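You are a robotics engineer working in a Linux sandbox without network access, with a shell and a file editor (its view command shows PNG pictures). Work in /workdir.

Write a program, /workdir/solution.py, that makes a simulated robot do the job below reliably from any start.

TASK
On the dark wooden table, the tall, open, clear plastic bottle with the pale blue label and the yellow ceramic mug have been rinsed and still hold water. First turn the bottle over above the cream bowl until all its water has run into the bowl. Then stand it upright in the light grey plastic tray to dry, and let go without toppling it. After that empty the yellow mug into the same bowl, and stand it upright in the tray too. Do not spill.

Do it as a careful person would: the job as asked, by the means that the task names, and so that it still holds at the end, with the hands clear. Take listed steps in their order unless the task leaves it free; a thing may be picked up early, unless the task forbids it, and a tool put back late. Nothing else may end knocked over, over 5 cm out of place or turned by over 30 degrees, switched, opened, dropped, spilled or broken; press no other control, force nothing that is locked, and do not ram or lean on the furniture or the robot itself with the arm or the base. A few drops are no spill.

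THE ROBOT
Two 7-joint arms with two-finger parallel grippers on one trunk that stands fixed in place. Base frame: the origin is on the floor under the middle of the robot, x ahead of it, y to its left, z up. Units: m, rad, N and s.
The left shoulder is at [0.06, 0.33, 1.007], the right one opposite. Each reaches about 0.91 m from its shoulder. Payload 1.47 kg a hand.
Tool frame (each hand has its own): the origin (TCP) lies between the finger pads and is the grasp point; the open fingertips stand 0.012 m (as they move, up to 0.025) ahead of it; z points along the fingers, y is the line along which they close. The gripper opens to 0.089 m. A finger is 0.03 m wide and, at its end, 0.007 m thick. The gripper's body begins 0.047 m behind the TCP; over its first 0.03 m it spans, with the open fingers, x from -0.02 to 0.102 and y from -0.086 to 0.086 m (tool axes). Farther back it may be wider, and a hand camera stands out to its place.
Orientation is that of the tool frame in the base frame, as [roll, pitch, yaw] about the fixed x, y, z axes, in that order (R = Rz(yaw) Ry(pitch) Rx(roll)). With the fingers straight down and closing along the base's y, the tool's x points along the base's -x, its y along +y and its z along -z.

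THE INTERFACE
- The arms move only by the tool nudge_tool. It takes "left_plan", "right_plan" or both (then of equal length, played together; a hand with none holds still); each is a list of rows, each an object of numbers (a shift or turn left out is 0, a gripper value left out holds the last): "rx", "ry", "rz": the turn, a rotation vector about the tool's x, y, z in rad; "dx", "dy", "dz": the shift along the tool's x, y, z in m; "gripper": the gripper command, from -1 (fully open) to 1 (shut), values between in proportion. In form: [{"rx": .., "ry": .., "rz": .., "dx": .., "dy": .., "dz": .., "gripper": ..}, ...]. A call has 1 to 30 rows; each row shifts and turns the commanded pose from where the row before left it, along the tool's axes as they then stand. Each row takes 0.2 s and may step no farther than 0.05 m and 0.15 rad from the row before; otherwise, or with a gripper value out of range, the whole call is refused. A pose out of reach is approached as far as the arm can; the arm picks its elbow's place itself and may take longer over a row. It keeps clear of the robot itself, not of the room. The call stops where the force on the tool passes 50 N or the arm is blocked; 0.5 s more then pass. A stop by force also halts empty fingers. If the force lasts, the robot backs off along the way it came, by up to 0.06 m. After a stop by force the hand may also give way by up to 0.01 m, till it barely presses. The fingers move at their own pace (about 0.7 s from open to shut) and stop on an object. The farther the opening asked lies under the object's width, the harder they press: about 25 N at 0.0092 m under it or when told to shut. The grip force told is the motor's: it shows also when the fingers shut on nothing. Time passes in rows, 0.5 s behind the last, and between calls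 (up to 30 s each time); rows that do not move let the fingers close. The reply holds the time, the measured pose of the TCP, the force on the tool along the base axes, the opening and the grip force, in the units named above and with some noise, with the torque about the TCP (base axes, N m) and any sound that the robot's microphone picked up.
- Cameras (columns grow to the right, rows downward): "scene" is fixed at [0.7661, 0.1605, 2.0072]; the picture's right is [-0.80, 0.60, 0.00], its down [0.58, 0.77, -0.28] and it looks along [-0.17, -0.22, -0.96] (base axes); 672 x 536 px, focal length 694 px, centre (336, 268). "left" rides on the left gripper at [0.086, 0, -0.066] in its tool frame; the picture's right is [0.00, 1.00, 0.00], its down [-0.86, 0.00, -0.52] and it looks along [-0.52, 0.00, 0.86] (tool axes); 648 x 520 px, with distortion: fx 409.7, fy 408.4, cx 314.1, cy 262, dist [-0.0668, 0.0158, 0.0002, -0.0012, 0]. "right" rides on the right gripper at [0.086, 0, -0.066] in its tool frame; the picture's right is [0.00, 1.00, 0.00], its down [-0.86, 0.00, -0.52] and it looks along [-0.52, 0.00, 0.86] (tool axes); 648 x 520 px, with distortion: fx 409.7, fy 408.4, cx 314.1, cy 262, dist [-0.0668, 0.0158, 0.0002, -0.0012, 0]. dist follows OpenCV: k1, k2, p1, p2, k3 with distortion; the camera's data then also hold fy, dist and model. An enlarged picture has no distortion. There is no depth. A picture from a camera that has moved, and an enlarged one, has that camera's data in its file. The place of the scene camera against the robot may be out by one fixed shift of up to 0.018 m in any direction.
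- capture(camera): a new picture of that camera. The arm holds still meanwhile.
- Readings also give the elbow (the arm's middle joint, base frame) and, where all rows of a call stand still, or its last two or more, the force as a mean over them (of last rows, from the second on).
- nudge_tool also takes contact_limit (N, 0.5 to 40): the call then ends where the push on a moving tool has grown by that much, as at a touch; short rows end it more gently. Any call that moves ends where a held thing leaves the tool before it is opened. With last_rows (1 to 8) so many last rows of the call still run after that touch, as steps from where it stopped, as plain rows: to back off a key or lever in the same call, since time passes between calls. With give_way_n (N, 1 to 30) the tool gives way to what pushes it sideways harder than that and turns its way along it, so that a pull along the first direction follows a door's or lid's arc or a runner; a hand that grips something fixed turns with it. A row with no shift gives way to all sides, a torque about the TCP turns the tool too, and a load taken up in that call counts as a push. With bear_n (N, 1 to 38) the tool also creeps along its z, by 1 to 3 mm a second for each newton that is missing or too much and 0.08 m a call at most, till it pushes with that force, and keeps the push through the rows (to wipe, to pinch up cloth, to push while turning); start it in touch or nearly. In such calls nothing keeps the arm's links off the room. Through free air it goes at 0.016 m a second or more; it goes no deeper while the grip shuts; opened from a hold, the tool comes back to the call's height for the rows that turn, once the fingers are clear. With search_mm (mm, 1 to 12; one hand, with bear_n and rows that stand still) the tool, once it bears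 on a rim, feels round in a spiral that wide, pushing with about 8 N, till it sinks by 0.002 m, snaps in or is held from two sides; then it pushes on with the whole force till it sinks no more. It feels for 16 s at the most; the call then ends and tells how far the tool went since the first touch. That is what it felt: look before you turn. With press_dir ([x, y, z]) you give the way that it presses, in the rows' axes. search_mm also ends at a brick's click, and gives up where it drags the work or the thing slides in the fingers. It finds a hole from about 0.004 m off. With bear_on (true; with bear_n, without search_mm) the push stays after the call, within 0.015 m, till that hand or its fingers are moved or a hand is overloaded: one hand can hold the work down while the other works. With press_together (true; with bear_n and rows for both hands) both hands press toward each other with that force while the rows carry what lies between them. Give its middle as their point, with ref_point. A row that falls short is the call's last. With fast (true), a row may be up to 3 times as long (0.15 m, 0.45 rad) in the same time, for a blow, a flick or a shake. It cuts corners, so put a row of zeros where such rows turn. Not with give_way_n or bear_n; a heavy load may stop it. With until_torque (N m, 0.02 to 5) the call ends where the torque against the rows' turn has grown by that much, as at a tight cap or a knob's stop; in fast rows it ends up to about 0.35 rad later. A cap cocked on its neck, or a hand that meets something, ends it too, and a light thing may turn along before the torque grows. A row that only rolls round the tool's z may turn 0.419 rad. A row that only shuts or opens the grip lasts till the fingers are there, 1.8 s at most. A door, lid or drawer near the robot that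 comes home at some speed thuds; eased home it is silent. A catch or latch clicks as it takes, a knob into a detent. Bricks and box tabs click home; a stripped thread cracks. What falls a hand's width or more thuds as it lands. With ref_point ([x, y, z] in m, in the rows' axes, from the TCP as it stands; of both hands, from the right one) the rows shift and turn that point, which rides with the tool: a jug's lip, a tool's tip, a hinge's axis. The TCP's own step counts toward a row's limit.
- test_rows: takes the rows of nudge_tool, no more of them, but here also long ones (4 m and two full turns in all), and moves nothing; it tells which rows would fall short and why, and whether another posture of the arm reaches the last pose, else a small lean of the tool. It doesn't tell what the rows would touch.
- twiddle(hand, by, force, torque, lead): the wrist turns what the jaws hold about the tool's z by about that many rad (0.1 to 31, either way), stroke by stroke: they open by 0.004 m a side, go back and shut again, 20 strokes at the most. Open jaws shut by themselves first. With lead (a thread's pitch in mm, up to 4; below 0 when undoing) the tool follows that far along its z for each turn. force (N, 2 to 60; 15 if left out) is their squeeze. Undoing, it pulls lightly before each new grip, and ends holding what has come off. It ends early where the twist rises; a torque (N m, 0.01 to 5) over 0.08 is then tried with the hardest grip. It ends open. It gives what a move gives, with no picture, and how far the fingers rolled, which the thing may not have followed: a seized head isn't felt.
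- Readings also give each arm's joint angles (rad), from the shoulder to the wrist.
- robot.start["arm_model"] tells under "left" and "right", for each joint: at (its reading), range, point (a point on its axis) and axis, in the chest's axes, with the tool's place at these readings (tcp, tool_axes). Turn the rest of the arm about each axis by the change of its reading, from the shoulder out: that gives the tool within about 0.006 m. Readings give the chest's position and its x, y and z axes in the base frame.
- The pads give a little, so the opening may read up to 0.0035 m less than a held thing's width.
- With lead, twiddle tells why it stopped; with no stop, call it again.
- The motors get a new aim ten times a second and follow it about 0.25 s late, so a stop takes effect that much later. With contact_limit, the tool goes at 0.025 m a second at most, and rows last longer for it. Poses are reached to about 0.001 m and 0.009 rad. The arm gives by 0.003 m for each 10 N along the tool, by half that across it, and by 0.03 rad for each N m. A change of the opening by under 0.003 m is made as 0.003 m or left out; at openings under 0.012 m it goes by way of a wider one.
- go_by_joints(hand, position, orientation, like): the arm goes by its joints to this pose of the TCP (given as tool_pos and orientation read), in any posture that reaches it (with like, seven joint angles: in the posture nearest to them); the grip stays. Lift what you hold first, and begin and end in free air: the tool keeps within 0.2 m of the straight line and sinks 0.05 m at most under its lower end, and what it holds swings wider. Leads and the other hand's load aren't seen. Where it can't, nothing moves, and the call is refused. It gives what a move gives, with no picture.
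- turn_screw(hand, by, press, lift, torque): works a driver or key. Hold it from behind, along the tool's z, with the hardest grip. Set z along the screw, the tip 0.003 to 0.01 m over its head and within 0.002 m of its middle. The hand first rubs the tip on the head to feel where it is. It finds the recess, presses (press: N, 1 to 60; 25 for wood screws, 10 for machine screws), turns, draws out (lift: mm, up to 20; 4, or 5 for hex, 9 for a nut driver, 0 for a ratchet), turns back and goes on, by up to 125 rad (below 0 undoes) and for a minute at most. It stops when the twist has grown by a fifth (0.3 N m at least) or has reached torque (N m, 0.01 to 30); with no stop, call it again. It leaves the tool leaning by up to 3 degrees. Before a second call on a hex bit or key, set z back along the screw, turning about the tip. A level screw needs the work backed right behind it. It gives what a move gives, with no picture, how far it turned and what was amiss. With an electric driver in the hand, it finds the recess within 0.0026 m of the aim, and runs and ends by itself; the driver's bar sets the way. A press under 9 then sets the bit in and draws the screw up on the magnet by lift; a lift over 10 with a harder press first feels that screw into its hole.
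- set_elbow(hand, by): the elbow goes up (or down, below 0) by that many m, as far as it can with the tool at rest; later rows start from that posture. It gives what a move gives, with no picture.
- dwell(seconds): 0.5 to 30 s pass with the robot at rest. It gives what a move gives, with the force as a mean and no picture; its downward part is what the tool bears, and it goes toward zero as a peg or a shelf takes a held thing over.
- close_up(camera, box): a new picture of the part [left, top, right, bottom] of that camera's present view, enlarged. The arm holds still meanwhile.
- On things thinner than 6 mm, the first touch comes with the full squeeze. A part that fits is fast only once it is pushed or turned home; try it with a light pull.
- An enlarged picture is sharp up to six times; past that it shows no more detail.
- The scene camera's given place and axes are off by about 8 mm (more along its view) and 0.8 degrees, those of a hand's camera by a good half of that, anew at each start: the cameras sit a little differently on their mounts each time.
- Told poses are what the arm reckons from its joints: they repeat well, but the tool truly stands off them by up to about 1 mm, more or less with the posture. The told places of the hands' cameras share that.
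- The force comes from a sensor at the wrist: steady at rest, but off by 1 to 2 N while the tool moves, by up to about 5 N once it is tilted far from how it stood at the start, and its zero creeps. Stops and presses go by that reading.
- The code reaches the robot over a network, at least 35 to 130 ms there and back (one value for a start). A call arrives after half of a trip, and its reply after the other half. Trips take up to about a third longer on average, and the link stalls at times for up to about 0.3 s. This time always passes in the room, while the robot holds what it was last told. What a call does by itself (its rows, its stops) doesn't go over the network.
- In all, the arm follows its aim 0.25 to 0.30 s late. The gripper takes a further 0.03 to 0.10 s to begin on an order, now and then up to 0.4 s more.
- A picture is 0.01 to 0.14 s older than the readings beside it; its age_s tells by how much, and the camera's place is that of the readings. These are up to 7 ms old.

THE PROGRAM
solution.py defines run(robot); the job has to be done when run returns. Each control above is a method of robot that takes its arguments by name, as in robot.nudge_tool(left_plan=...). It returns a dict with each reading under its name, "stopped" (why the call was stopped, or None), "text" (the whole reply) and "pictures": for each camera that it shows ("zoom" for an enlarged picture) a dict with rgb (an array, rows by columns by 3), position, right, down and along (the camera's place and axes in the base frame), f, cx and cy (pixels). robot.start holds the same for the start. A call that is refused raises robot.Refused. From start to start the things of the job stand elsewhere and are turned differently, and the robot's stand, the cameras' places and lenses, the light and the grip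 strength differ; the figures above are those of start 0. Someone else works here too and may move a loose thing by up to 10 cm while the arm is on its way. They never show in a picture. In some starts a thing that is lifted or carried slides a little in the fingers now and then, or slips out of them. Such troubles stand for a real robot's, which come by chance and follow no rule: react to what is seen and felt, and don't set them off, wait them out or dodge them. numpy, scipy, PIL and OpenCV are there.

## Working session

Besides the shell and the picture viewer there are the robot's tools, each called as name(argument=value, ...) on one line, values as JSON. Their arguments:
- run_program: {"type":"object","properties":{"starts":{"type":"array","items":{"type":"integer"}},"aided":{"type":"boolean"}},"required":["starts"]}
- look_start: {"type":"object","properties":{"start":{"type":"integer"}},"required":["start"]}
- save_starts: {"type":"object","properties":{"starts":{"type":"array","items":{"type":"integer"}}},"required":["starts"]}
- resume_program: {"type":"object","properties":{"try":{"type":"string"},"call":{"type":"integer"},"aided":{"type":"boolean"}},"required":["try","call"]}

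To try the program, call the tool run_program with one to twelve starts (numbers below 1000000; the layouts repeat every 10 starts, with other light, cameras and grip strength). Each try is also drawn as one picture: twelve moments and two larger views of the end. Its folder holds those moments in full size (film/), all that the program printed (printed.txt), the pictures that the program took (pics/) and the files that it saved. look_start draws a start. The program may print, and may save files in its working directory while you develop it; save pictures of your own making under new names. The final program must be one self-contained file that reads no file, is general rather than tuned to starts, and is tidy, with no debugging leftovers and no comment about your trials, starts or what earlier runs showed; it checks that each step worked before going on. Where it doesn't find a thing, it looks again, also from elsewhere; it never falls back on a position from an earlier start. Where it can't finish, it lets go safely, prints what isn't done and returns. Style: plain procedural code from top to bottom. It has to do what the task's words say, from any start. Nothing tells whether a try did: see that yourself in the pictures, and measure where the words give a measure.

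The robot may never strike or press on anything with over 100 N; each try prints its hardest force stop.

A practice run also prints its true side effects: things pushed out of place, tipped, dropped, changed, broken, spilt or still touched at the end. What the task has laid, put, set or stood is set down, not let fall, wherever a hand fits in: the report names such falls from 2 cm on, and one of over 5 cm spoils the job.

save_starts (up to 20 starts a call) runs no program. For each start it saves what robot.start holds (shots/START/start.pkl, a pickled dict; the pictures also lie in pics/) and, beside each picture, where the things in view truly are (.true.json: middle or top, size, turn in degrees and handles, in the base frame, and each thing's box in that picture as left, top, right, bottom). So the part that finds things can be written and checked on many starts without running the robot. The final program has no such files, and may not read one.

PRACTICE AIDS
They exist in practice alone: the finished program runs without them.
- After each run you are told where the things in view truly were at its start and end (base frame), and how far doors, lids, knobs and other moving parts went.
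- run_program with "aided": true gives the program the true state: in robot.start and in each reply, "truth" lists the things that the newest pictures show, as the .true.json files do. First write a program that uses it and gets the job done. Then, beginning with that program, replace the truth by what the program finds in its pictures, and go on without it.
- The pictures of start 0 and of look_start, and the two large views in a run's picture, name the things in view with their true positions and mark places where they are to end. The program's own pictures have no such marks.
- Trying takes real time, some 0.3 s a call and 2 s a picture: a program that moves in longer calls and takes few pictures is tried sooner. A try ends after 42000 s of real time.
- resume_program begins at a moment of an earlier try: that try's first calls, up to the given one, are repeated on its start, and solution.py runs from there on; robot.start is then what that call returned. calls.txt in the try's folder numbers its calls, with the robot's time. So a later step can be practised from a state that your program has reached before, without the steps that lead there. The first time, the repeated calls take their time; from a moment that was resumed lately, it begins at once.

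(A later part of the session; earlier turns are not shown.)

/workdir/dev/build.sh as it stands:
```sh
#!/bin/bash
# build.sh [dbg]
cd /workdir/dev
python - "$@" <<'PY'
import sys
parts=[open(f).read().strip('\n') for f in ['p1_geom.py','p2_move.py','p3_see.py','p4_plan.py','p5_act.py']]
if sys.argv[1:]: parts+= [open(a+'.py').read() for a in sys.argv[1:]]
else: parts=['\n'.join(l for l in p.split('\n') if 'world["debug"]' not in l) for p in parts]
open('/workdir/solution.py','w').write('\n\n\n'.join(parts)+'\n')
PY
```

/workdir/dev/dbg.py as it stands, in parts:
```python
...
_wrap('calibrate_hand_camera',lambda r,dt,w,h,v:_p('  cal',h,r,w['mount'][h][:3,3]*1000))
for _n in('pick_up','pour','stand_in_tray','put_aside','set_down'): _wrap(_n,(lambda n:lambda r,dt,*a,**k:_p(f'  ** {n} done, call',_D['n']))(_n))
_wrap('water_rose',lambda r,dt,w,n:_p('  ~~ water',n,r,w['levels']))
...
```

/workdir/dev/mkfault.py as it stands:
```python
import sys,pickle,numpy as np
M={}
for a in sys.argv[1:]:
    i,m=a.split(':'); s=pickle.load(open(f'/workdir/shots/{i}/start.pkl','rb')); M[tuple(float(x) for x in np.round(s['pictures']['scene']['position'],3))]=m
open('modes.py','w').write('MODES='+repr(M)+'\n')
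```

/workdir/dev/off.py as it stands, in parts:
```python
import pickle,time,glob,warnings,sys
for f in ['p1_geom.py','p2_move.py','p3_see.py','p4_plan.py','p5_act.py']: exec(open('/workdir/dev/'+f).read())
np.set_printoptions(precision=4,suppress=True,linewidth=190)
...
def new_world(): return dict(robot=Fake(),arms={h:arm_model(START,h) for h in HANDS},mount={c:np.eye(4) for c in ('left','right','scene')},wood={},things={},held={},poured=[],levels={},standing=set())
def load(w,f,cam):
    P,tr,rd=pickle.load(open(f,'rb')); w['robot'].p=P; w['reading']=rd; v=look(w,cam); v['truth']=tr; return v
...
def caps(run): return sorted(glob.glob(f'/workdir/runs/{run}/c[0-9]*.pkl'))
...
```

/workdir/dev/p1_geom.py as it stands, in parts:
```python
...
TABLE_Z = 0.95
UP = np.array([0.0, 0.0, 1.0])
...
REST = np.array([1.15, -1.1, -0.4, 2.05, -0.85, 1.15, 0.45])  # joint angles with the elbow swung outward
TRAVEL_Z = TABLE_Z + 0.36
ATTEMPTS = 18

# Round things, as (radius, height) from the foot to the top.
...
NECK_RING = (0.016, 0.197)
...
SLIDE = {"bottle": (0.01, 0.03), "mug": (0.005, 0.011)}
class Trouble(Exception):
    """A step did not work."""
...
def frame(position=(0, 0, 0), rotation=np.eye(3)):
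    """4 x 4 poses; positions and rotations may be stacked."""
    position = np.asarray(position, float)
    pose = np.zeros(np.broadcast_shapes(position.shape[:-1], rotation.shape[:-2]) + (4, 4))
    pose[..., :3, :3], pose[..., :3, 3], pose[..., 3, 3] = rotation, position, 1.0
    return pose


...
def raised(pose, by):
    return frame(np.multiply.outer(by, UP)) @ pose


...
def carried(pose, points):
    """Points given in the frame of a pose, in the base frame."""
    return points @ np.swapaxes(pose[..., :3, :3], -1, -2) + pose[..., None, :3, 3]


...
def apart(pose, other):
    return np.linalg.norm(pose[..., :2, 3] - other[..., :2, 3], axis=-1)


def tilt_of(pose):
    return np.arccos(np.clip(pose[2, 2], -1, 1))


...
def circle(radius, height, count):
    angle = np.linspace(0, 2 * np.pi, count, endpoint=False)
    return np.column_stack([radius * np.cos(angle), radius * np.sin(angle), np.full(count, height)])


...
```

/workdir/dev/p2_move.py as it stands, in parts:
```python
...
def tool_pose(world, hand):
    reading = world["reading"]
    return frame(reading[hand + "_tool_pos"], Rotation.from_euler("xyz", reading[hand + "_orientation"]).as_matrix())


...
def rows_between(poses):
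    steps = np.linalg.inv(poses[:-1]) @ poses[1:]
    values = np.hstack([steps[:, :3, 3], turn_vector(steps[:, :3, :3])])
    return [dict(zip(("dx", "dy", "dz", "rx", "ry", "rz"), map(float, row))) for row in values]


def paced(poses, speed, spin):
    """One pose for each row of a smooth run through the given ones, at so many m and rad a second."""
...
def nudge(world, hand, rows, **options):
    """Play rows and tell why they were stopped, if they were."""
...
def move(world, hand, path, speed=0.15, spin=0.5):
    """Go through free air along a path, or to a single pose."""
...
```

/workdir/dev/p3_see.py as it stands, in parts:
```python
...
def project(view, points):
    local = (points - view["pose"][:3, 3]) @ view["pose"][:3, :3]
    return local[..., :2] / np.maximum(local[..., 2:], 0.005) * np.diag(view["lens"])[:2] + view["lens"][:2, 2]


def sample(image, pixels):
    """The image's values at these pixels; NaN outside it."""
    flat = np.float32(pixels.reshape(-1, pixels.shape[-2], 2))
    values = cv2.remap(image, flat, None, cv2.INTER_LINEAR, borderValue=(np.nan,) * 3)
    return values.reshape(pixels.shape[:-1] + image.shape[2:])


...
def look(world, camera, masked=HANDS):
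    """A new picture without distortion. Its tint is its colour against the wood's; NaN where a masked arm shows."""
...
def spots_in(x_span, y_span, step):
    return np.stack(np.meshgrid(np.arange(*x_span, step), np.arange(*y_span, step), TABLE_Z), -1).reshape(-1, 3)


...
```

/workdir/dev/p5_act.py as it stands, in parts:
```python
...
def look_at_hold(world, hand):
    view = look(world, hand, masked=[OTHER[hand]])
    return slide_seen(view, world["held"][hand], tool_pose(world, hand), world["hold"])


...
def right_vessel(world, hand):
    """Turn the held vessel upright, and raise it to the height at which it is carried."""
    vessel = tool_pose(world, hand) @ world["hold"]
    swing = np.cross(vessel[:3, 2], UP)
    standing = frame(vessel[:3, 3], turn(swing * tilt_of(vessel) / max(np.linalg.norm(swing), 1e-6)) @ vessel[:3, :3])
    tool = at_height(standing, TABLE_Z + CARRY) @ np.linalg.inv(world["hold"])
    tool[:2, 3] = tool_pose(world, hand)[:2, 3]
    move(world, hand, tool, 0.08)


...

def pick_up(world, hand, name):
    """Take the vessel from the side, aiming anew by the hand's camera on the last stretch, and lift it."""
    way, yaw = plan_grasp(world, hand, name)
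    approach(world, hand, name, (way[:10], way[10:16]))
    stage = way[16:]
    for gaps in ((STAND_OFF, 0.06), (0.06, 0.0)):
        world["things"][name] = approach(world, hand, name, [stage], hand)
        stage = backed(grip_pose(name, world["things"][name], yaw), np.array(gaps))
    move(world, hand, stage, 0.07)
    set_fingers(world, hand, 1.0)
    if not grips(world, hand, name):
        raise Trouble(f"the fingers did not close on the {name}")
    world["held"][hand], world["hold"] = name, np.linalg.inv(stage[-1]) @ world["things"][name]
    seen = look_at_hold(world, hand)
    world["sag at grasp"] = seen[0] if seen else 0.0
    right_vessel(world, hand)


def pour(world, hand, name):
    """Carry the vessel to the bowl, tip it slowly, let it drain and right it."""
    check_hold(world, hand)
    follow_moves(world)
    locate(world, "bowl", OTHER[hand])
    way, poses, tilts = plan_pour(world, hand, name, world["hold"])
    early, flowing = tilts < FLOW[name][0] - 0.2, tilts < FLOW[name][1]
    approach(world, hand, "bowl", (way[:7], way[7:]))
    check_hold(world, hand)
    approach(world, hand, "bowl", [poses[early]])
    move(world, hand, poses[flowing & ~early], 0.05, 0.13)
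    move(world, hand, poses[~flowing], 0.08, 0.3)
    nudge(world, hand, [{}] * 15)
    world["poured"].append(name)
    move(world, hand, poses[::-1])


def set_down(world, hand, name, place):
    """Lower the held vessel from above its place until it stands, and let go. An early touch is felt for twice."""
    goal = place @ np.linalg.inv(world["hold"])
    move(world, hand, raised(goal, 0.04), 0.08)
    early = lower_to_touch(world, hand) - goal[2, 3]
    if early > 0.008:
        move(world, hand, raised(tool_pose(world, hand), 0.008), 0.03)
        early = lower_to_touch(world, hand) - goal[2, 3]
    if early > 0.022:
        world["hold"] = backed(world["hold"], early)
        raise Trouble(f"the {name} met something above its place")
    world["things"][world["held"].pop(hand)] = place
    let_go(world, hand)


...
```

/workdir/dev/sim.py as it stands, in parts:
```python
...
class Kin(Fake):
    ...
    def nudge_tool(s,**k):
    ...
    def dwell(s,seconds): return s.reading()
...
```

View /workdir/view/s1.png

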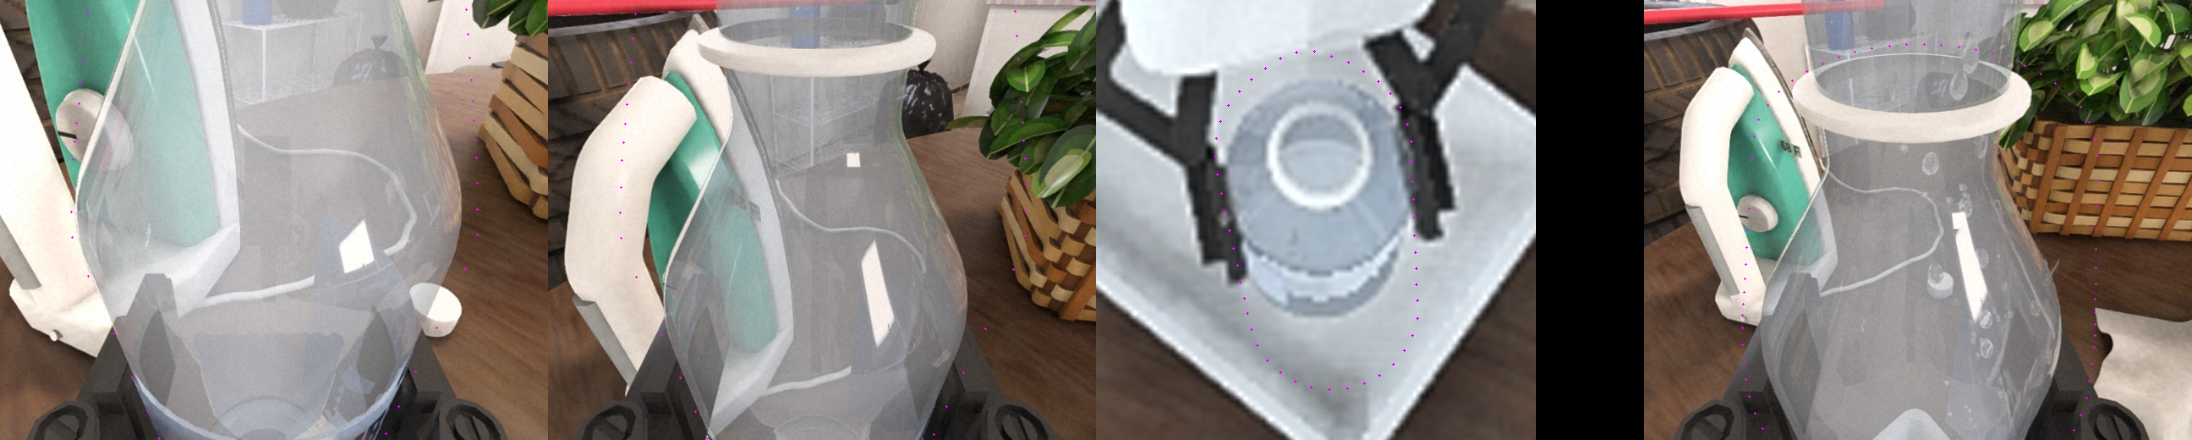

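```bash
cd /workdir/dev; cat > t40.py <<'E'
# where the neck ring of the held bottle shows in the scene camera, against where it should
from off import *
def ring_offset(view,pose):
    light=view["tint"].mean(2)
    shifts=spots_in((-0.05,0.0501),(-0.05,0.0501),0.001)*[1,1,0]
    inner,ring,outer=(sample(light,project(view,carried(pose,circle(NECK_RING[0]+wider,NECK_RING[1],24))+shifts[:,None])) for wider in W)
    scores=np.percentile(np.nan_to_num(ring-np.maximum(inner,outer)),30,axis=1)
    b=scores.argmax(); far=np.linalg.norm(shifts-shifts[b],axis=1)>0.005
    return shifts[b],scores[b],scores[far].max()
W=(-0.0045,0,0.0045)
out=[];ims=[]
for run in sorted(glob.glob('/workdir/runs/01[1-8]_start*')):
    for f in caps(run.split('/')[-1]):
        if 'scene' not in f: continue
        P,tr,rd,st=pickle.load(open(f,'rb'))
        h=[h for h,n in (st['held'] or {}).items() if n=='bottle']
        if not h or st['hold'] is None: continue
        h=h[0]; w=new_world(); w.update({k:v for k,v in st.items() if v is not None}); w['robot'].p=P; w['reading']=rd
        T=tool_pose(w,h); V=T@w['hold']
        if tilt_of(V)>0.1: continue
        v=look(w,'scene',masked=[]); d,s,s2=ring_offset(v,V)
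        fw=T[:2,2]/np.linalg.norm(T[:2,2]); a=d[:2]@fw*1000; b=d[:2]@[-fw[1],fw[0]]*1000
        line=v['pose'][:3,3]-V[:3,3]-0.197*UP
        ontray=apart(V,w['things']['tray'])<0.12
        out.append((run.split('/')[-1],f[-14:],a,b,s,s2,np.degrees(np.arccos(line[2]/np.linalg.norm(line))),ontray))
pickle.dump(out,open('/tmp/t40.pkl','wb'))
A=np.array([o[2:] for o in out],float); np.set_printoptions(precision=2)
print(len(A),'score',np.percentile(A[:,2],[0,2,10,25,50,90]),'rival',np.percentile(A[:,3],[10,50,90,98,100]),'angle',np.percentile(A[:,4],[0,50,100]))
ok=A[:,2]>0.04
print(ok.mean(),'tray',ok[A[:,5]>0].mean(),'along',np.percentile(A[ok,0],[0,2,10,50,90,98,100]),'across',np.percentile(A[ok,1],[0,2,10,50,90,98,100]))
for o in out:
    if o[4]<0.05 or abs(o[2])>6 or abs(o[3])>6: print(o[0],o[1],np.array(o[2:],float))
E
python t40.py 2>&1 | head -70
```

```text
292 score [-0.01 -0.   -0.    0.    0.03  0.12] rival [-0.01 -0.    0.    0.01  0.04] angle [ 0.7  16.18 40.93]
0.4246575342465753 tray 0.20238095238095238 along [-8.24 -6.67 -4.28 -0.87  2.81  5.02  5.66] across [-9.78 -8.71 -5.32 -0.98  2.34  5.71  9.8 ]
011_start34 c039_scene.pkl [ 0.14  0.99  0.02 -0.   14.12  0.  ]
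011_start34 c041_scene.pkl [-0.99 -0.13  0.04 -0.   23.61  0.  ]
011_start34 c052_scene.pkl [-0.99 -0.13  0.04 -0.01 23.56  0.  ]
011_start34 c057_scene.pkl [ 23.95 -12.9    0.    -0.    14.83   1.  ]
011_start36 c039_scene.pkl [-1.51 -1.65  0.04 -0.   15.71  0.  ]
011_start36 c041_scene.pkl [-0.98 -3.01  0.02  0.   24.76  0.  ]
011_start36 c052_scene.pkl [-0.98 -3.01  0.03 -0.   24.79  0.  ]
011_start36 c057_scene.pkl [-1.41 -0.01  0.01 -0.   10.81  1.  ]
011_start37 c041_scene.pkl [-2.94 -8.45  0.05 -0.   24.87  0.  ]
011_start37 c052_scene.pkl [-2.79 -9.45  0.02 -0.   24.87  0.  ]
011_start39 c060_scene.pkl [-3.19 -6.47  0.12 -0.   22.76  0.  ]
011_start39 c063_scene.pkl [ 0.22 -6.32  0.03 -0.   27.58  0.  ]
011_start39 c084_scene.pkl [-4.6  -5.37  0.04 -0.   16.57  0.  ]
011_start39 c086_scene.pkl [-8.24  0.17  0.02 -0.   12.28  1.  ]
011_start40 c063_scene.pkl [-3.82 -1.19  0.04 -0.   19.14  0.  ]
011_start40 c065_scene.pkl [-1.73 -1.    0.04 -0.   23.13  0.  ]
011_start40 c086_scene.pkl [-7.81  1.99  0.02  0.01  8.82  1.  ]
011_start41 c055_scene.pkl [ 0.7   6.36  0.01 -0.   16.92  1.  ]
011_start42 c039_scene.pkl [-55.23 -20.45  -0.    -0.     8.82   0.  ]
011_start42 c055_scene.pkl [ 2.12  0.72  0.   -0.   14.32  1.  ]
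011_start48 c041_scene.pkl [-1.23  8.15  0.06  0.   21.75  0.  ]
011_start48 c054_scene.pkl [-3.05  7.46  0.06  0.   20.54  0.  ]
011_start48 c058_scene.pkl [ 1.01  9.8   0.05  0.   28.76  1.  ]
012_start1051 c044_scene.pkl [  4.52 -44.04   0.    -0.    18.76   0.  ]
012_start1051 c046_scene.pkl [-1.98 -3.01  0.03 -0.   28.06  0.  ]
012_start1051 c054_scene.pkl [-2.   -3.    0.04 -0.   28.1   0.  ]
012_start1051 c060_scene.pkl [-29.68  -7.15  -0.    -0.    13.33   1.  ]
012_start1051 c061_scene.pkl [ 26.26 -37.41   0.    -0.    13.33   1.  ]
012_start20362 c058_scene.pkl [-3.16  0.04  0.04 -0.   17.61  1.  ]
012_start20362 c060_scene.pkl [-1.41  1.42  0.04 -0.   15.33  1.  ]
012_start20362 c061_scene.pkl [-1.41  1.42  0.03 -0.   15.33  1.  ]
012_start5128 c062_scene.pkl [ 41.15 -26.66   0.03   0.01   4.49   1.  ]
012_start5128 c063_scene.pkl [ 41.15 -26.66   0.03  -0.     4.49   1.  ]
012_start57 c058_scene.pkl [-4.09  0.53  0.02 -0.   15.42  0.  ]
012_start57 c060_scene.pkl [-2.38  1.83  0.01  0.   17.3   1.  ]
012_start57 c061_scene.pkl [-29.76 -12.42  -0.    -0.    17.3    1.  ]
012_start777 c044_scene.pkl [ -3.3  -46.89   0.    -0.     8.2    0.  ]
012_start777 c060_scene.pkl [-6.63 -0.99  0.06 -0.    9.65  0.  ]
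012_start777 c062_scene.pkl [-6.59  1.25  0.02 -0.   14.35  1.  ]
012_start777 c063_scene.pkl [-6.59  1.25  0.05 -0.   14.35  1.  ]
013_start100 c079_scene.pkl [-0.65 -1.25  0.03 -0.   16.45  0.  ]
013_start100 c091_scene.pkl [ 0.5  -0.87  0.02 -0.   21.04  0.  ]
013_start100 c095_scene.pkl [0.   0.   0.02 0.   8.12 0.  ]
013_start100 c097_scene.pkl [-0.86  1.12  0.04 -0.    7.09  1.  ]
013_start100 c098_scene.pkl [-0.86  1.12  0.01  0.    7.09  1.  ]
013_start1255 c074_scene.pkl [-3.08 -3.94  0.04 -0.   17.57  0.  ]
013_start1255 c079_scene.pkl [ 0.56 -6.3   0.08  0.   20.04  0.  ]
013_start1255 c094_scene.pkl [-6.76 -2.07  0.04 -0.   10.57  0.  ]
013_start1255 c096_scene.pkl [-48.88 -24.43  -0.    -0.01  13.7    1.  ]
013_start1255 c097_scene.pkl [-40.82 -24.56  -0.01  -0.01  13.7    1.  ]
013_start203 c045_scene.pkl [-22.11   7.5    0.    -0.    11.78   0.  ]
013_start203 c047_scene.pkl [ -8.6  -52.37   0.    -0.    16.3    0.  ]
013_start203 c057_scene.pkl [ -6.79 -51.88   0.     0.    16.25   0.  ]
013_start203 c064_scene.pkl [-2.14  3.66  0.04 -0.   16.68  1.  ]
013_start304 c044_scene.pkl [-0.29 -0.96  0.03 -0.   15.12  0.  ]
013_start304 c054_scene.pkl [-0.51 -3.97  0.01  0.   25.08  0.  ]
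013_start304 c058_scene.pkl [ 0.    0.    0.03 -0.   15.16  0.  ]
013_start304 c060_scene.pkl [54.42  3.98  0.   -0.   18.91  1.  ]
013_start304 c061_scene.pkl [ 2.09  2.38  0.01 -0.   18.91  1.  ]
013_start405 c074_scene.pkl [-0.44 -2.19  0.04 -0.   15.69  0.  ]
013_start405 c080_scene.pkl [-22.14 -54.36  -0.    -0.    19.19   0.  ]
013_start405 c082_scene.pkl [ 19.27 -21.18  -0.    -0.    22.8    0.  ]
013_start405 c092_scene.pkl [ 0.99 -1.74  0.01 -0.   22.78  0.  ]
013_start405 c098_scene.pkl [38.07 -1.93 -0.   -0.    9.63  1.  ]
013_start405 c099_scene.pkl [26.9  -2.49  0.   -0.    9.63  1.  ]
013_start506 c039_scene.pkl [ 44.11 -24.57  -0.    -0.01  16.34   0.  ]
013_start506 c044_scene.pkl [-14.81 -41.43  -0.    -0.    15.39   0.  ]
013_start506 c046_scene.pkl [-5.95 31.06 -0.   -0.01 21.93  0.  ]
```

```bash
cd /workdir/dev; python - <<'E'
s=open('p5_act.py').read()
old=s[s.index("    world[\"held\"][hand], world[\"hold\"] = name, np.linalg.inv(stage[-1])"):s.index("def pour(world")]
new='''    world["held"][hand], world["hold"] = name, np.linalg.inv(stage[-1]) @ world["things"][name]


def lift(world, hand, name):
    """Raise the vessel gently, as it holds water. If it stays behind in the fingers, set it back to take it anew."""
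    rise, seen = raised(tool_pose(world, hand), np.linspace(0, 0.025, 18)), look_at_hold(world, hand)
    world["sag at grasp"] = seen[0] if seen else 0.0
    move(world, hand, rise[-1], GENTLE)
    seen = look_at_hold(world, hand)
    if seen and seen[0] - world["sag at grasp"] > SLIDE[name][0]:
        nudge(world, hand, rows_between(rise[::-1]), contact_limit=4)
        raise Trouble(f"the {world['held'].pop(hand)} did not come along with the fingers")
    right_vessel(world, hand)


'''
s=s.replace(old,new)
s=s.replace('''def pick_up(world, hand, name):
    """Take the vessel from the side, aiming anew by the hand's camera on the last stretch, and lift it."""''','''def grasp(world, hand, name):
    """Take the vessel from the side, aiming anew by the hand's camera on the last stretch."""''')
s=s.replace('''                pick_up(world, hand, name)
''','''                grasp(world, hand, name)
                lift(world, hand, name)
''')
s=s.replace('''    tool[:2, 3] = tool_pose(world, hand)[:2, 3]
    move(world, hand, tool, 0.08)''','''    tool[:2, 3] = tool_pose(world, hand)[:2, 3]
    move(world, hand, tool, GENTLE)''')
s=s.replace("raised(tool_pose(world, hand), 0.008), 0.03)","raised(tool_pose(world, hand), 0.008), GENTLE)")
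open('p5_act.py','w').write(s)
s=open('p1_geom.py').read()
s=s.replace("TRAVEL_Z = TABLE_Z + 0.36\n","TRAVEL_Z = TABLE_Z + 0.36\nGENTLE = 0.03  # the speed at which a vessel is raised\n")
open('p1_geom.py','w').write(s)
s=open('dbg.py').read().replace("('pick_up','pour'","('grasp','lift','pour'"); open('dbg.py','w').write(s)
E
grep -n "lift" p4_plan.py | head -3; grep -n "pick_up" *.py | grep -v "old_\|final_\|good_" | cut -c1-140; sed -n 1,40p t14.py | cut -c1-200
```

```text
150:    lift = np.maximum(0.01 - headroom(heights, carried(np.float32(tools), np.float32(body)), 0.012), 0)
151:    lift += np.interp(tilts, [0, FLOW[name][0]], [0.05, 0])
152:    lift = np.maximum(lift, cv2.blur(cv2.dilate(lift, np.ones((1, 3))), (3, 1)))
exec(open('sim.py').read())
import os
if os.environ.get('SW'): REST=REST+float(os.environ['SW'])*np.array([0.58,-0.1,-0.15,0,-0.55,0.2,0.4])
LOG=[]
def locate(world,name,first=None): pass
def follow_moves(world): pass
def look_at_hold(world,hand): return None
def survey(world,phase=0): pass
def water_rose(world,name): return True
def sight(world,name,first=None): return world['things'][name],[]
def bare_spots(world,hand,name):
    spots=spots_in((0.45, 0.8), (-0.15, 0.151), 0.03); sh=world['shift']; p=spots[:,:2]-sh
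    spots=spots[(p[:,0]>0.47+0.05+1.2*(p[:,1]-0.15)**2*(p[:,1]<0.15)*0.5)&(cv2.dilate(height_map(world,[name]),disc(0.05))[cells(spots)]==0)]
    return spots[np.argsort(np.linalg.norm(spots - [0.6, 0.0, TABLE_Z], axis=1))]
def wrap(n,tag):
    f=globals()[n]
    def g(w,hand,*a,**k):
        try: r=f(w,hand,*a,**k)
        except OutOfReach: LOG.append(f'{tag}{hand[0]}:X'); raise
        d=w['debug']; b=d['best']; i=d['usable'][b]
        y=np.degrees(r[1]) if tag=='G' else np.degrees(d.get('yaw',0))
        if tag!='H' or d['total'][b]>1.5: LOG.append(f"{tag}{hand[0]}({y:.0f}{'/%.0f'%np.degrees(d['side']) if tag=='P' else ''} n{np.isfinite(d['total']).sum()} r{d['room'][i]*1000:.0f} a{d['arm_room
        return r
    globals()[n]=g
for n,t in(('plan_grasp','G'),('plan_pour','P'),('plan_set_down','S'),('plan_home','H')): wrap(n,t)
def shuffled(w,rng):
    name=rng.choice(list(KEY))
    for _ in range(200):
        a=rng.uniform(0,6.28); T=frame(rng.uniform(0.04,0.1)*np.array([np.cos(a),np.sin(a),0]))@w['things'][name]
        P=carried(T,body_points(name) if name=='tray' else vessel_points(name)); p=P[:,:2]-w['shift']
        if name=='tray': P=np.vstack([P,(P+np.roll(P,1,0))/2,(P*3+np.roll(P,1,0))/4,(P+3*np.roll(P,1,0))/4])
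        if cv2.dilate(height_map(w,[name]),disc(0.012))[cells(P)].max()==0 and (p[:,0]>0.41+0.9*np.minimum(p[:,1]-0.15,0)**2).all():
            LOG.append(f'{name}->{T[:2,3].round(3)}'); w['things'][name]=T; return
for k in map(int,sys.argv[1:]):
    LOG.clear(); w=layout(k%10); w['shift']=w['things']['mug'][:2,3]-[0.57,-0.1695]
    if k>=10: shuffled(w,np.random.default_rng(k))
    try:
        for h in HANDS: go_home(w,h)
        for name in('bottle','mug'):
            w['robot'].name=name; empty_and_stand(w,name)
```

```bash
cd /workdir/dev; sed -i 's/def lift(world/def lift_vessel(world/; s/^\( *\)lift(world, hand, name)/\1lift_vessel(world, hand, name)/' p5_act.py; sed -i "s/'grasp','lift','pour'/'grasp','lift_vessel','pour'/" dbg.py; python t14.py 0 3 9 2>&1 | cut -c1-250; python mkfault.py 3:slide; ./build.sh dbg modes fault
```

```text
0 ok Gl(30 n29 r12 a63 s0.8 v0.13) Pl:X Sl(7 n9 r30 a101 s0.7 v0.11) Gr(0 n31 r30 a107 s0.7 v0.15) Gr(0 n31 r30 a107 s0.7 v0.15) Pr(-30/-45 n21 r30 a62 s0.8 v0.19) Sr(-7 n50 r18 a85 s0.6 v0.13) Gr(-45 n7 r30 a107 s0.8 v0.17) Pr(-15/75 n25 r30 a103 s0
3 ok Gr(-15 n22 r30 a95 s0.8 v0.17) Pr(-7/90 n20 r30 a125 s0.3 v0.19) Sr(15 n45 r12 a92 s0.7 v0.12) Gr(-45 n7 r30 a107 s0.8 v0.17) Pr(-7/60 n29 r30 a129 s0.7 v0.38) Sr(-7 n11 r12 a98 s0.5 v0.18) maxv 1.4
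9 ok Gl(15 n24 r18 a79 s0.6 v0.12) Pl:X Sl(15 n9 r30 a96 s0.8 v0.10) Gr(-7 n32 r30 a101 s0.7 v0.16) Gr(-7 n32 r30 a101 s0.7 v0.16) Pr(-7/90 n19 r18 a81 s0.3 v0.16) Sr(15 n44 r12 a90 s0.7 v0.13) Gr(-45 n6 r30 a104 s0.8 v0.20) Pr(-15/75 n23 r30 a104 s0
```

run_program(starts=[9,1,60,3], aided=true)

```text
start 9: the program ran to its end; ended at 260 s after 170 calls; force stops 0; side effects: none; picture: runs/021_start9/film.png
truly, at the start (base frame, m): rubbing alcohol bottle middle [0.782, 0.212, 1.059], turned 72.0 degrees; prep bowl middle [0.808, -0.234, 0.978], turned 122.0 degrees; takeout tray middle [0.589, 0.212, 0.967], turned -79.0 degrees; yellow mug middle [0.62, -0.189, 0.998], turned -90.0 degrees
truly, at the end (base frame, m): rubbing alcohol bottle middle [0.59, 0.261, 1.063], turned 90.0 degrees; prep bowl middle [0.808, -0.234, 0.978], turned 122.0 degrees; takeout tray middle [0.589, 0.212, 0.967], turned -79.0 degrees; yellow mug middle [0.611, 0.159, 1.002], turned -22.0 degrees; iron heat dial middle [0.7, 0.496, 1.063], turned to 0.0 degrees (shut 0.0, open 270.0)
truly, parts that move: iron heat dial turns from 0 (shut) to 270 (open) degrees: 0 at the start, 0 to 0 on the way, 0 at the end; spray starch bottle trigger turns from 0 (shut) to 20 (open) degrees: -0 at the start, -0 to -0 on the way, -0 at the end
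Done: the bottle is emptied into the bowl.
Done: the bottle stands in the tray.
Done: the mug is emptied into the bowl.
Done: the mug stands in the tray.

start 1: the program ran to its end; ended at 486 s after 408 calls; force stops 0; side effects: alcohol tipped; picture: runs/021_start1/film.png
truly, at the start (base frame, m): rubbing alcohol bottle middle [0.715, 0.22, 1.059], turned 161.0 degrees; prep bowl middle [0.719, -0.155, 0.978], turned 46.0 degrees; takeout tray middle [0.524, 0.172, 0.967], turned -91.0 degrees; yellow mug middle [0.57, -0.189, 0.998], turned -90.0 degrees
truly, at the end (base frame, m): rubbing alcohol bottle middle [0.905, 0.17, 0.981], turned -27.0 degrees; prep bowl middle [0.719, -0.155, 0.978], turned 46.0 degrees; takeout tray middle [0.524, 0.172, 0.967], turned -91.0 degrees; yellow mug middle [0.57, -0.189, 0.998], turned -90.0 degrees; iron heat dial middle [0.65, 0.496, 1.063], turned to 0.0 degrees (shut 0.0, open 270.0); steam iron middle [0.647, 0.494, 1.092], turned 22.0 degrees
truly, parts that move: iron heat dial turns from 0 (shut) to 270 (open) degrees: 0 at the start, 0 to 0 on the way, 0 at the end; spray starch bottle trigger turns from 0 (shut) to 20 (open) degrees: -0 at the start, -0 to -0 on the way, -0 at the end
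Trying again: the bottle slid in the fingers
Giving up: no attempt with the bottle succeeded
Done: the bottle is emptied into the bowl.
Not done: the bottle does not stand in the tray.
Not done: the mug is not emptied.
Not done: the mug does not stand in the tray.

start 60: the program ran to its end; ended at 668 s after 536 calls; force stops 0; side effects: tea mug broken; spilled 40 ml or g; tea mug was dropped, not set down; something was spilt; picture: runs/021_start60/film.png
truly, at the start (base frame, m): rubbing alcohol bottle middle [0.725, 0.214, 1.059], turned -16.0 degrees; prep bowl middle [0.782, -0.203, 0.978], turned -51.0 degrees; takeout tray middle [0.528, 0.168, 0.967], turned 12.0 degrees; yellow mug middle [0.57, -0.189, 0.998], turned -90.0 degrees; iron heat dial middle [0.65, 0.496, 1.063], turned to 0.0 degrees (shut 0.0, open 270.0)
truly, at the end (base frame, m): rubbing alcohol bottle middle [0.571, 0.193, 1.063], turned -36.0 degrees; prep bowl middle [0.782, -0.203, 0.978], turned -51.0 degrees; takeout tray middle [0.528, 0.168, 0.967], turned 12.0 degrees; yellow mug middle [5.601, -141.205, -60.005], turned 171.0 degrees; iron heat dial middle [0.65, 0.496, 1.063], turned to 0.0 degrees (shut 0.0, open 270.0); steam iron middle [0.647, 0.494, 1.092], turned 22.0 degrees
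truly, parts that move: iron heat dial turns from 0 (shut) to 270 (open) degrees: 0 at the start, 0 to 0 on the way, 0 at the end; spray starch bottle trigger turns from 0 (shut) to 20 (open) degrees: -0 at the start, -0 to -0 on the way, -0 at the end
Trying again: the mug slipped out of the fingers
Trying again: the mug is not seen standing on the table
Trying again: the mug is not seen standing on the table
Trying again: the mug is not seen standing on the table
Trying again: the mug is not seen standing on the table
Trying again: the mug is not seen standing on the table
Trying again: the mug is not seen standing on the table
Trying again: the mug is not seen standing on the table
Trying again: the mug is not seen standing on the table
Trying again: the mug is not seen standing on the table
Trying again: the mug is not seen standing on the table
Trying again: the mug is not seen standing on the table
Trying again: the mug is not seen standing on the table
Trying again: the mug is not seen standing on the table
Trying again: the mug is not seen standing on the table
Trying again: the mug is not seen standing on the table
Trying again: the mug is not seen standing on the table
Trying again: the mug is not seen standing on the table
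Giving up: no attempt with the mug succeeded
Done: the bottle is emptied into the bowl.
Done: the bottle stands in the tray.
Not done: the mug is not emptied.
Not done: the mug does not stand in the tray.

start 3: the program ran to its end; ended at 242 s after 204 calls; force stops 0; side effects: alcohol tipped; spilled 7 ml or g; something was spilt; rubbing alcohol bottle was let fall 5 cm into its place; picture: runs/021_start3/film.png
truly, at the start (base frame, m): rubbing alcohol bottle middle [0.677, -0.026, 1.059], turned -109.0 degrees; prep bowl middle [0.734, -0.218, 0.978], turned -173.0 degrees; takeout tray middle [0.533, 0.22, 0.967], turned -121.0 degrees; yellow mug middle [0.57, -0.189, 0.998], turned -90.0 degrees
truly, at the end (base frame, m): rubbing alcohol bottle middle [0.523, 0.208, 0.992], turned 147.0 degrees; prep bowl middle [0.734, -0.218, 0.978], turned -173.0 degrees; takeout tray middle [0.507, 0.183, 0.967], turned -119.0 degrees; yellow mug middle [0.57, -0.189, 0.998], turned -90.0 degrees; iron heat dial middle [0.65, 0.496, 1.063], turned to 0.0 degrees (shut 0.0, open 270.0); steam iron middle [0.647, 0.494, 1.092], turned 22.0 degrees
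truly, parts that move: iron heat dial turns from 0 (shut) to 270 (open) degrees: 0 at the start, 0 to 0 on the way, 0 at the end; spray starch bottle trigger turns from 0 (shut) to 20 (open) degrees: -0 at the start, -0 to -0 on the way, -0 at the end
Trying again: the bottle slid in the fingers
Trying again: the bottle slid in the fingers
Giving up: no attempt with the bottle succeeded
Done: the bottle is emptied into the bowl.
Not done: the bottle does not stand in the tray.
Not done: the mug is not emptied.
Not done: the mug does not stand in the tray.
```

```bash
cd /workdir/dev
f(){ grep -v "sight\|^      q" ../runs/$1/log.txt | sed -E 's/ q\[[^]]*\]//; s/; the commanded pose[a-z ]*//' | cut -c1-200; }
echo START1; f 021_start1 | sed -n '/grasp done/,$p' | head -42; echo START60; f 021_start60 | grep -B22 -A3 -m1 "slipped"
```

```text
START1
  ** grasp done, call 36
  ~hold bottle sag 1 pitch -0
 38 t55 l 7 [0.718 0.221 1.074] F[0.0, 0.0, -0.8] op 0.0584 27.3   inhand [ 0.282 -0.385 -3.27 ] tilt 0 vs 0
  ~hold bottle sag 1 pitch -0
 40 t59 l 18 [0.718 0.221 1.17 ] F[0.0, 0.0, -1.0] op 0.0584 27.3   inhand [ 0.477 -0.422 -3.026] tilt 1 vs 0
  ** lift_vessel done, call 40
  ~hold bottle sag 1 pitch -0
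  == bowl [ 0.717 -0.155  0.95 ] yaw 0 err [-1.856 -0.204] call 43 0.1s
  ## pour ['left', 'bottle'] n21 tot 1.7 room 0.030 arm 0.053 spare 0.68 step 0.19 {'yaw': np.float64(0.0), 'side': np.float64(-90.0)} [97 63 38 20  7  2  0  0  0  0  0] 1.1s
 45 t64 l 9 [0.718 0.023 1.167] F[0.3, -0.1, -0.7] op 0.0584 27.4   inhand [ 0.438 -0.644 -2.748] tilt 0 vs 0
 47 t66 l 7 [ 0.717 -0.118  1.165] F[0.1, -0.1, -0.9] op 0.0584 27.3   inhand [ 0.316 -0.459 -2.77 ] tilt 1 vs 0
  ~hold bottle sag 0 pitch -1
 52 t70 l 14 [ 0.718 -0.021  1.079] F[0.1, -0.1, -0.7] op 0.058 26.0   inhand [ 1.026  0.134 -4.098] tilt 64 vs 64
 54 t75 l 20 [ 0.717 -0.016  1.059] F[0.0, -0.2, -0.9] op 0.058 25.5   inhand [ 0.74   0.019 -3.7  ] tilt 92 vs 92
 55 t80 l 19 [ 0.718 -0.036  1.091] F[0.0, -0.1, -0.2] op 0.0576 24.7   inhand [ 3.932  0.624 -7.038] tilt 118 vs 118
 56 t83 l 13 [ 0.716 -0.097  1.135] F[0.0, -0.1, -0.5] op 0.0576 24.0   inhand [  9.508   0.188 -10.915] tilt 155 vs 155
 57 t86 l 15 [ 0.716 -0.097  1.135] F[-0.1, -0.1, -0.5] op 0.0576 24.5   inhand [  9.313  -0.121 -10.993] tilt 155 vs 155
 58 t93 l 30 [ 0.717 -0.119  1.165] F[0.0, -0.4, -0.3] op 0.0576 23.8   inhand [  2.144   0.234 -13.592] tilt 1 vs 0
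  ** pour done, call 58
  ## set ['left', 'bottle'] n71 tot -19.9 room 0.012 arm 0.103 spare 0.76 step 0.10 {'yaw': np.float64(45.0)}  0.8s
 61 t97 l 10 [0.616 0.075 1.17 ] F[0.1, 0.1, -0.3] op 0.0576 23.8   inhand [ -3.846  -0.644 -14.921] tilt 2 vs 0
 63 t99 l 8 [0.541 0.22  1.173] F[0.0, -0.2, -0.3] op 0.0576 24.2   inhand [ -3.798  -0.123 -14.147] tilt 3 vs 0
  ~hold bottle sag 3 pitch 13
  !! stand_in_tray ['left', 'bottle'] the bottle slid in the fingers
 66 t101 l 5 [0.542 0.22  1.173] F[-0.1, -0.1, -0.4] op 0.0576 24.4   inhand [ -0.625  -0.157 -12.947] tilt 16 vs 0
  ## set ['left', 'bottle'] n90 tot -20.0 room 0.012 arm 0.146 spare 0.90 step 0.11 {'yaw': np.float64(45.0)}  0.8s
 69 t104 l 3 [0.541 0.221 1.175] F[-0.1, 0.0, -0.3] op 0.0576 24.4   inhand [ -0.736  -0.155 -13.039] tilt 16 vs 0
 71 t105 l 3 [0.541 0.22  1.176] F[-0.1, 0.0, -0.4] op 0.0576 24.2   inhand [ -0.656  -0.124 -12.958] tilt 16 vs 0
  ~hold bottle sag 0 pitch -1
  ~~ water bottle True {'bottle': np.float64(0.014500000000000008)}
 75 t108 l 7 [0.541 0.22  1.096] F[-0.1, -0.1, -0.1] op 0.0576 24.3   inhand [ -1.346   0.357 -13.273] tilt 16 vs 0
 76 t112 l 20 [0.541 0.221 1.066] F[-0.2, -0.1, -0.1] op 0.0576 24.2   inhand [ -0.31   -0.498 -13.342] tilt 16 vs 0
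 77 t115 l 20 [0.542 0.221 1.055] F[0.0, -0.1, 0.6] op 0.0576 23.7 stopped in row 11 (left hand): the force on the tool changed by as much as was asked's line, as far along as the tool got  inhand [ -
 79 t118 l 3 [0.542 0.221 1.055] F[0.0, -0.3, 0.3] op 0.0884 0.0  
 81 t121 l 10 [0.474 0.154 1.087] F[0.0, -0.1, 0.1] op 0.0884 0.0  
 82 t123 l 10 [0.475 0.155 1.31 ] F[-0.2, -0.2, 0.1] op 0.0884 0.1  
  ## home ['left'] n3 tot 0.5 room 0.030 arm 0.160 spare 0.95 step 0.05 {}  0.3s
 84 t126 l 10 [0.42  0.329 1.36 ] F[-0.3, -0.5, 0.2] op 0.0884 0.1  
  ** set_down done, call 84
  ** stand_in_tray done, call 84
 92 t132 l 8 [0.42 0.33 1.4 ] F[-0.2, -0.4, 0.1] op 0.0884 0.2  
 94 t134 l 8 [0.42  0.331 1.359] F[0.0, -0.2, 0.0] op 0.0884 0.1  
START60
  ** set_down done, call 113
  ** stand_in_tray done, call 113
  == bottle [0.574 0.194 0.954] yaw -15 err [3.167 1.029] call 115 0.1s
  ~~ water bottle True {'bottle': np.float64(0.016500000000000008)}
  == mug [ 0.569 -0.169  0.95 ] yaw -90 err [-0.796  0.395] call 117 0.1s
  ## grasp ['right', 'mug'] n7 tot 0.9 room 0.030 arm 0.108 spare 0.83 step 0.19 {}  0.5s
119 t185 r 15 [ 0.499 -0.099  1.31 ] F[1.0, -0.2, -0.7] op 0.0884 0.1  
121 t188 r 8 [ 0.499 -0.099  1.151] F[1.0, -0.4, -0.7] op 0.0884 0.0  
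123 t190 r 6 [ 0.499 -0.099  1.047] F[1.3, -0.8, -0.6] op 0.0884 0.2  
125 t191 r 4 [ 0.526 -0.125  1.035] F[1.3, -0.4, -0.9] op 0.0884 0.0  
127 t194 r 7 [ 0.566 -0.166  1.017] F[1.0, -0.3, -1.0] op 0.0884 0.1  
128 t195 r 3 [ 0.566 -0.165  1.018] F[0.4, -0.8, -0.3] op 0.0785 27.8  
  ** grasp done, call 128
  ~hold mug sag -3 pitch 0
130 t197 r 7 [ 0.565 -0.165  1.043] F[1.1, -0.5, -4.3] op 0.0785 27.9   inhand [ 0.83  -0.61   2.551] tilt 0 vs 0
  ~hold mug sag -4 pitch 0
132 t202 r 18 [ 0.566 -0.166  1.137] F[0.9, -0.5, -4.6] op 0.0785 27.5   inhand [ 0.34  -0.554  1.935] tilt 0 vs 0
  ** lift_vessel done, call 132
  ~hold mug sag -4 pitch 0
  == bowl [ 0.779 -0.204  0.95 ] yaw 0 err [-2.632 -1.247] call 135 0.1s
  ## pour ['right', 'mug'] n25 tot 2.7 room 0.030 arm 0.104 spare 0.82 step 0.22 {'yaw': np.float64(-15.0), 'side': np.float64(75.0)} [64 47 36 31 30 28 27 26 25 20 20] 1.0s
137 t206 r 6 [ 0.671 -0.217  1.134] F[1.3, -0.4, -0.7] op 0.0299 3.4 stopped in row 6 (right hand): the held thing left the tool[-158.147  -22.681 -105.735] tilt 89 vs 0 heard: thud
  !! move ['right'] the mug slipped out of the fingers
  !! approach ['right', 'bowl'] the mug slipped out of the fingers
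  !! pour ['right', 'mug'] the mug slipped out of the fingers
139 t209 r 3 [ 0.67  -0.217  1.135] F[1.3, -0.6, -0.8] op 0.0887 0.1  
```

```bash
cd /workdir/dev; f(){ grep -v "sight\|^      q" ../runs/$1/log.txt | sed -E 's/ q\[[^]]*\]//; s/; the commanded pose[a-z ]*//' | cut -c1-200; }
echo START3; f 021_start3 | sed -n '/grasp done/,$p' | head -64
```

```text
START3
  ** grasp done, call 36
  ~hold bottle sag 1 pitch -6
 38 t58 r 7 [ 0.678 -0.026  1.075] F[0.5, 0.2, -0.8] op 0.0591 27.5   inhand [0.423 0.122 0.206] tilt 0 vs 0
  ~hold bottle sag 2 pitch -8
 40 t60 r 3 [ 0.678 -0.026  1.075] F[0.3, 0.2, 0.2] op 0.0885 0.1   inhand [-24.782  -0.421   1.411] tilt 0 vs 0
 41 t62 r 8 [ 0.678 -0.026  1.097] F[0.5, 0.0, 0.1] op 0.0888 0.0   inhand [-46.4    -0.918   3.339] tilt 0 vs 0
 42 t64 r 4 [ 0.678 -0.026  1.096] F[0.3, -0.1, 0.2] op 0.0591 27.1   inhand [-45.963  -0.881   3.658] tilt 0 vs 0
  !! FAULT bottle regripped higher by 0.022
 43 t68 r 15 [ 0.677 -0.025  1.171] F[0.5, -0.2, -1.1] op 0.0591 27.0   inhand [-45.631  -0.021   3.959] tilt 0 vs 0
  ** lift_vessel done, call 43
  ~hold bottle sag 2 pitch 3
  == bowl [ 0.734 -0.219  0.95 ] yaw 0 err [-0.407 -0.622] call 47 0.2s
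  ## pour ['right', 'bottle'] n20 tot 2.0 room 0.030 arm 0.072 spare 0.89 step 0.30 {'yaw': np.float64(-38.0), 'side': np.float64(-45.0)} [92 59 33 15  6  2  0  0  0  0  0] 1.1s
 49 t72 r 6 [ 0.708 -0.117  1.168] F[0.6, 0.0, -0.8] op 0.0591 27.7   inhand [-45.947   0.06    3.837] tilt 0 vs 0
 51 t74 r 5 [ 0.728 -0.182  1.166] F[0.6, -0.3, -1.0] op 0.0591 27.3   inhand [-46.176  -0.058   3.572] tilt 0 vs 0
  ~hold bottle sag 7 pitch 22
  !! pour ['right', 'bottle'] the bottle slid in the fingers
 55 t76 r 6 [ 0.729 -0.182  1.176] F[0.3, -0.2, -1.0] op 0.0591 27.5   inhand [-39.347  -0.254   3.488] tilt 22 vs 0
  ~hold bottle None
  == bowl [ 0.737 -0.217  0.95 ] yaw 0 err [3.373 1.184] call 58 0.1s
  ## pour ['right', 'bottle'] n38 tot 2.1 room 0.030 arm 0.055 spare 0.76 step 0.27 {'yaw': np.float64(-38.0), 'side': np.float64(-45.0)} [92 59 32 15  6  2  0  1  4  8 10] 1.1s
 60 t79 r 3 [ 0.73  -0.181  1.174] F[0.7, -0.3, -1.0] op 0.0591 26.8   inhand [-39.279  -0.255   4.384] tilt 22 vs 0
 63 t81 r 3 [ 0.733 -0.18   1.172] F[0.5, -0.2, -0.8] op 0.0591 27.5   inhand [-39.147  -0.178   3.926] tilt 22 vs 0
  ~hold bottle None
 67 t85 r 14 [ 0.721 -0.09   1.078] F[0.5, 0.0, -1.1] op 0.0591 27.7   inhand [-40.808  -0.878   3.692] tilt 79 vs 64
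 71 t91 r 20 [ 0.72  -0.085  1.054] F[0.6, 0.3, -0.8] op 0.0591 27.2   inhand [-41.33   -0.138   4.003] tilt 107 vs 92
 72 t95 r 19 [ 0.723 -0.105  1.088] F[0.4, 0.5, -0.4] op 0.0591 26.9   inhand [-41.724  -0.511   4.679] tilt 132 vs 118
 73 t98 r 13 [ 0.73  -0.162  1.139] F[0.4, 0.4, -0.5] op 0.0591 26.8   inhand [-41.348   0.314   5.502] tilt 162 vs 155
 74 t102 r 15 [ 0.73  -0.162  1.139] F[0.5, 0.4, -0.6] op 0.0591 26.5   inhand [-41.347   0.232   5.516] tilt 162 vs 155
 75 t109 r 30 [ 0.733 -0.179  1.173] F[0.4, -0.5, -0.4] op 0.0591 26.6   inhand [-40.089   0.493   3.915] tilt 22 vs 0
  ** pour done, call 75
  !! FAULT pitch belief
  ## set ['right', 'bottle'] n69 tot -21.3 room 0.012 arm 0.137 spare 0.66 step 0.13 {'yaw': np.float64(22.0)}  0.9s
 78 t113 r 11 [0.642 0.069 1.177] F[0.3, -0.1, -0.8] op 0.0591 26.2   inhand [-38.69   -0.388   4.141] tilt 21 vs 14
 80 t115 r 9 [0.572 0.256 1.181] F[0.2, 0.3, -0.7] op 0.0588 24.8   inhand [-39.539  -0.21    3.606] tilt 21 vs 14
  ~hold bottle sag 45 pitch 7
  !! stand_in_tray ['right', 'bottle'] the bottle slid in the fingers
 83 t118 r 9 [0.572 0.255 1.22 ] F[0.4, 0.0, -0.9] op 0.0588 24.7   inhand [ -6.73   -0.068 -25.89 ] tilt 35 vs 0
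  ## set ['right', 'bottle'] n36 tot -17.9 room 0.012 arm 0.169 spare 0.15 step 0.12 {'yaw': np.float64(38.0)}  0.8s
 86 t121 r 4 [0.543 0.206 1.224] F[0.5, 0.4, -0.4] op 0.0588 24.7   inhand [ -6.657  -0.084 -26.121] tilt 36 vs 0
 88 t123 r 4 [0.521 0.17  1.225] F[0.4, 0.2, -0.9] op 0.0588 25.3   inhand [ -6.368   0.069 -26.005] tilt 35 vs 0
  ~hold bottle sag 2 pitch 3
  ~~ water bottle True {'bottle': np.float64(0.013500000000000007)}
 92 t125 r 7 [0.521 0.17  1.145] F[0.6, 0.1, -0.5] op 0.0588 26.0   inhand [ -6.458  -0.405 -25.504] tilt 35 vs 0
 93 t130 r 20 [0.521 0.17  1.118] F[1.1, 0.6, 3.0] op 0.0588 24.9   inhand [ -6.331   0.048 -25.661] tilt 35 vs 0
 94 t135 r 20 [0.521 0.17  1.088] F[1.4, 0.5, 3.4] op 0.0588 24.7   inhand [ -6.192  -1.017 -26.982] tilt 37 vs 0
 95 t136 r 20 [0.521 0.171 1.088] F[0.5, 0.6, 1.0] op 0.0588 25.2 stopped in row 5 (right hand): the force on the tool changed by as much as was asked's line, as far along as the tool got  inhand [ -6
 97 t139 r 3 [0.522 0.17  1.087] F[0.5, 0.0, 0.1] op 0.0888 0.0  
 99 t142 r 10 [0.465 0.121 1.154] F[0.5, 0.1, -0.2] op 0.0888 0.1  
100 t144 r 8 [0.465 0.122 1.31 ] F[0.6, -0.1, 0.0] op 0.0888 0.0  
  ## home ['right'] n3 tot 0.5 room 0.030 arm 0.196 spare 0.97 step 0.05 {}  0.3s
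102 t148 r 15 [ 0.42  -0.29   1.361] F[0.7, -0.1, -0.2] op 0.0888 0.0  
  ** set_down done, call 103
  ** stand_in_tray done, call 103
  == bottle [ 0.959 -0.084  0.95 ] yaw 0 err [ 436.404 -292.492] call 113 1.5s
  !! plan_grasp ['right', 'bottle'] the right arm has no clear way
  !! grasp ['right', 'bottle'] the right arm has no clear way
  ## home ['left'] n3 tot 0.4 room 0.030 arm 0.161 spare 0.96 step 0.00 {}  0.3s
115 t156 l 3 [0.42  0.33  1.361] F[-1.8, 0.4, 0.0] op 0.0888 0.1  
  ## home ['right'] n3 tot 0.4 room 0.030 arm 0.140 spare 0.87 step 0.00 {}  0.3s
117 t158 r 3 [ 0.42  -0.289  1.36 ] F[0.6, -0.1, 0.1] op 0.0888 0.1  
118 t159 l 4 [0.386 0.296 1.343] F[-1.6, 0.2, -0.2] op 0.0888 0.1  
120 t161 l 5 [0.412 0.378 1.352] F[-1.8, 0.1, -0.2] op 0.0888 0.0  
122 t163 l 5 [0.461 0.316 1.385] F[-1.8, 0.1, -0.2] op 0.0888 0.1  
```

```bash
cd /workdir/dev
cat > e6.py <<'E'
def run(robot):
    world={"robot":robot,"reading":robot.start,"held":{}}
    r=robot.dwell(seconds=0.5) if "right_tool_pos" not in robot.start else robot.start
    world["reading"]=r
    T=tool_pose(world,"right")
    def show(r):
        t=[x for x in r.get("truth") or [] if "mug" in x["name"]]
        print(r["time"],r["right_tool_pos"],r["right_opening"],(r["stopped"] or "")[:60],[(x["centre"],x["tilt"],x["yaw"]) for x in t])
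    for way in WAYS:
        poses=paced(np.concatenate([tool_pose(world,"right")[None],frame(np.array(way))@T]),SPEED,0.5)
        r=robot.nudge_tool(right_plan=rows_between(np.concatenate([tool_pose(world,"right")[None],poses]))); world["reading"]=r; show(r)
        if r["stopped"]: break
    show(robot.dwell(seconds=1.0))
E
(cat p1_geom.py p2_move.py; echo "SPEED=0.08; WAYS=[[[0,0,0.025],[0.06,0.06,0.025]],[[0.04,0.16,0.025]],[[0.04,0.16,0.06]]]"; cat e6.py) > ../solution.py
```

```text
(no output)
```

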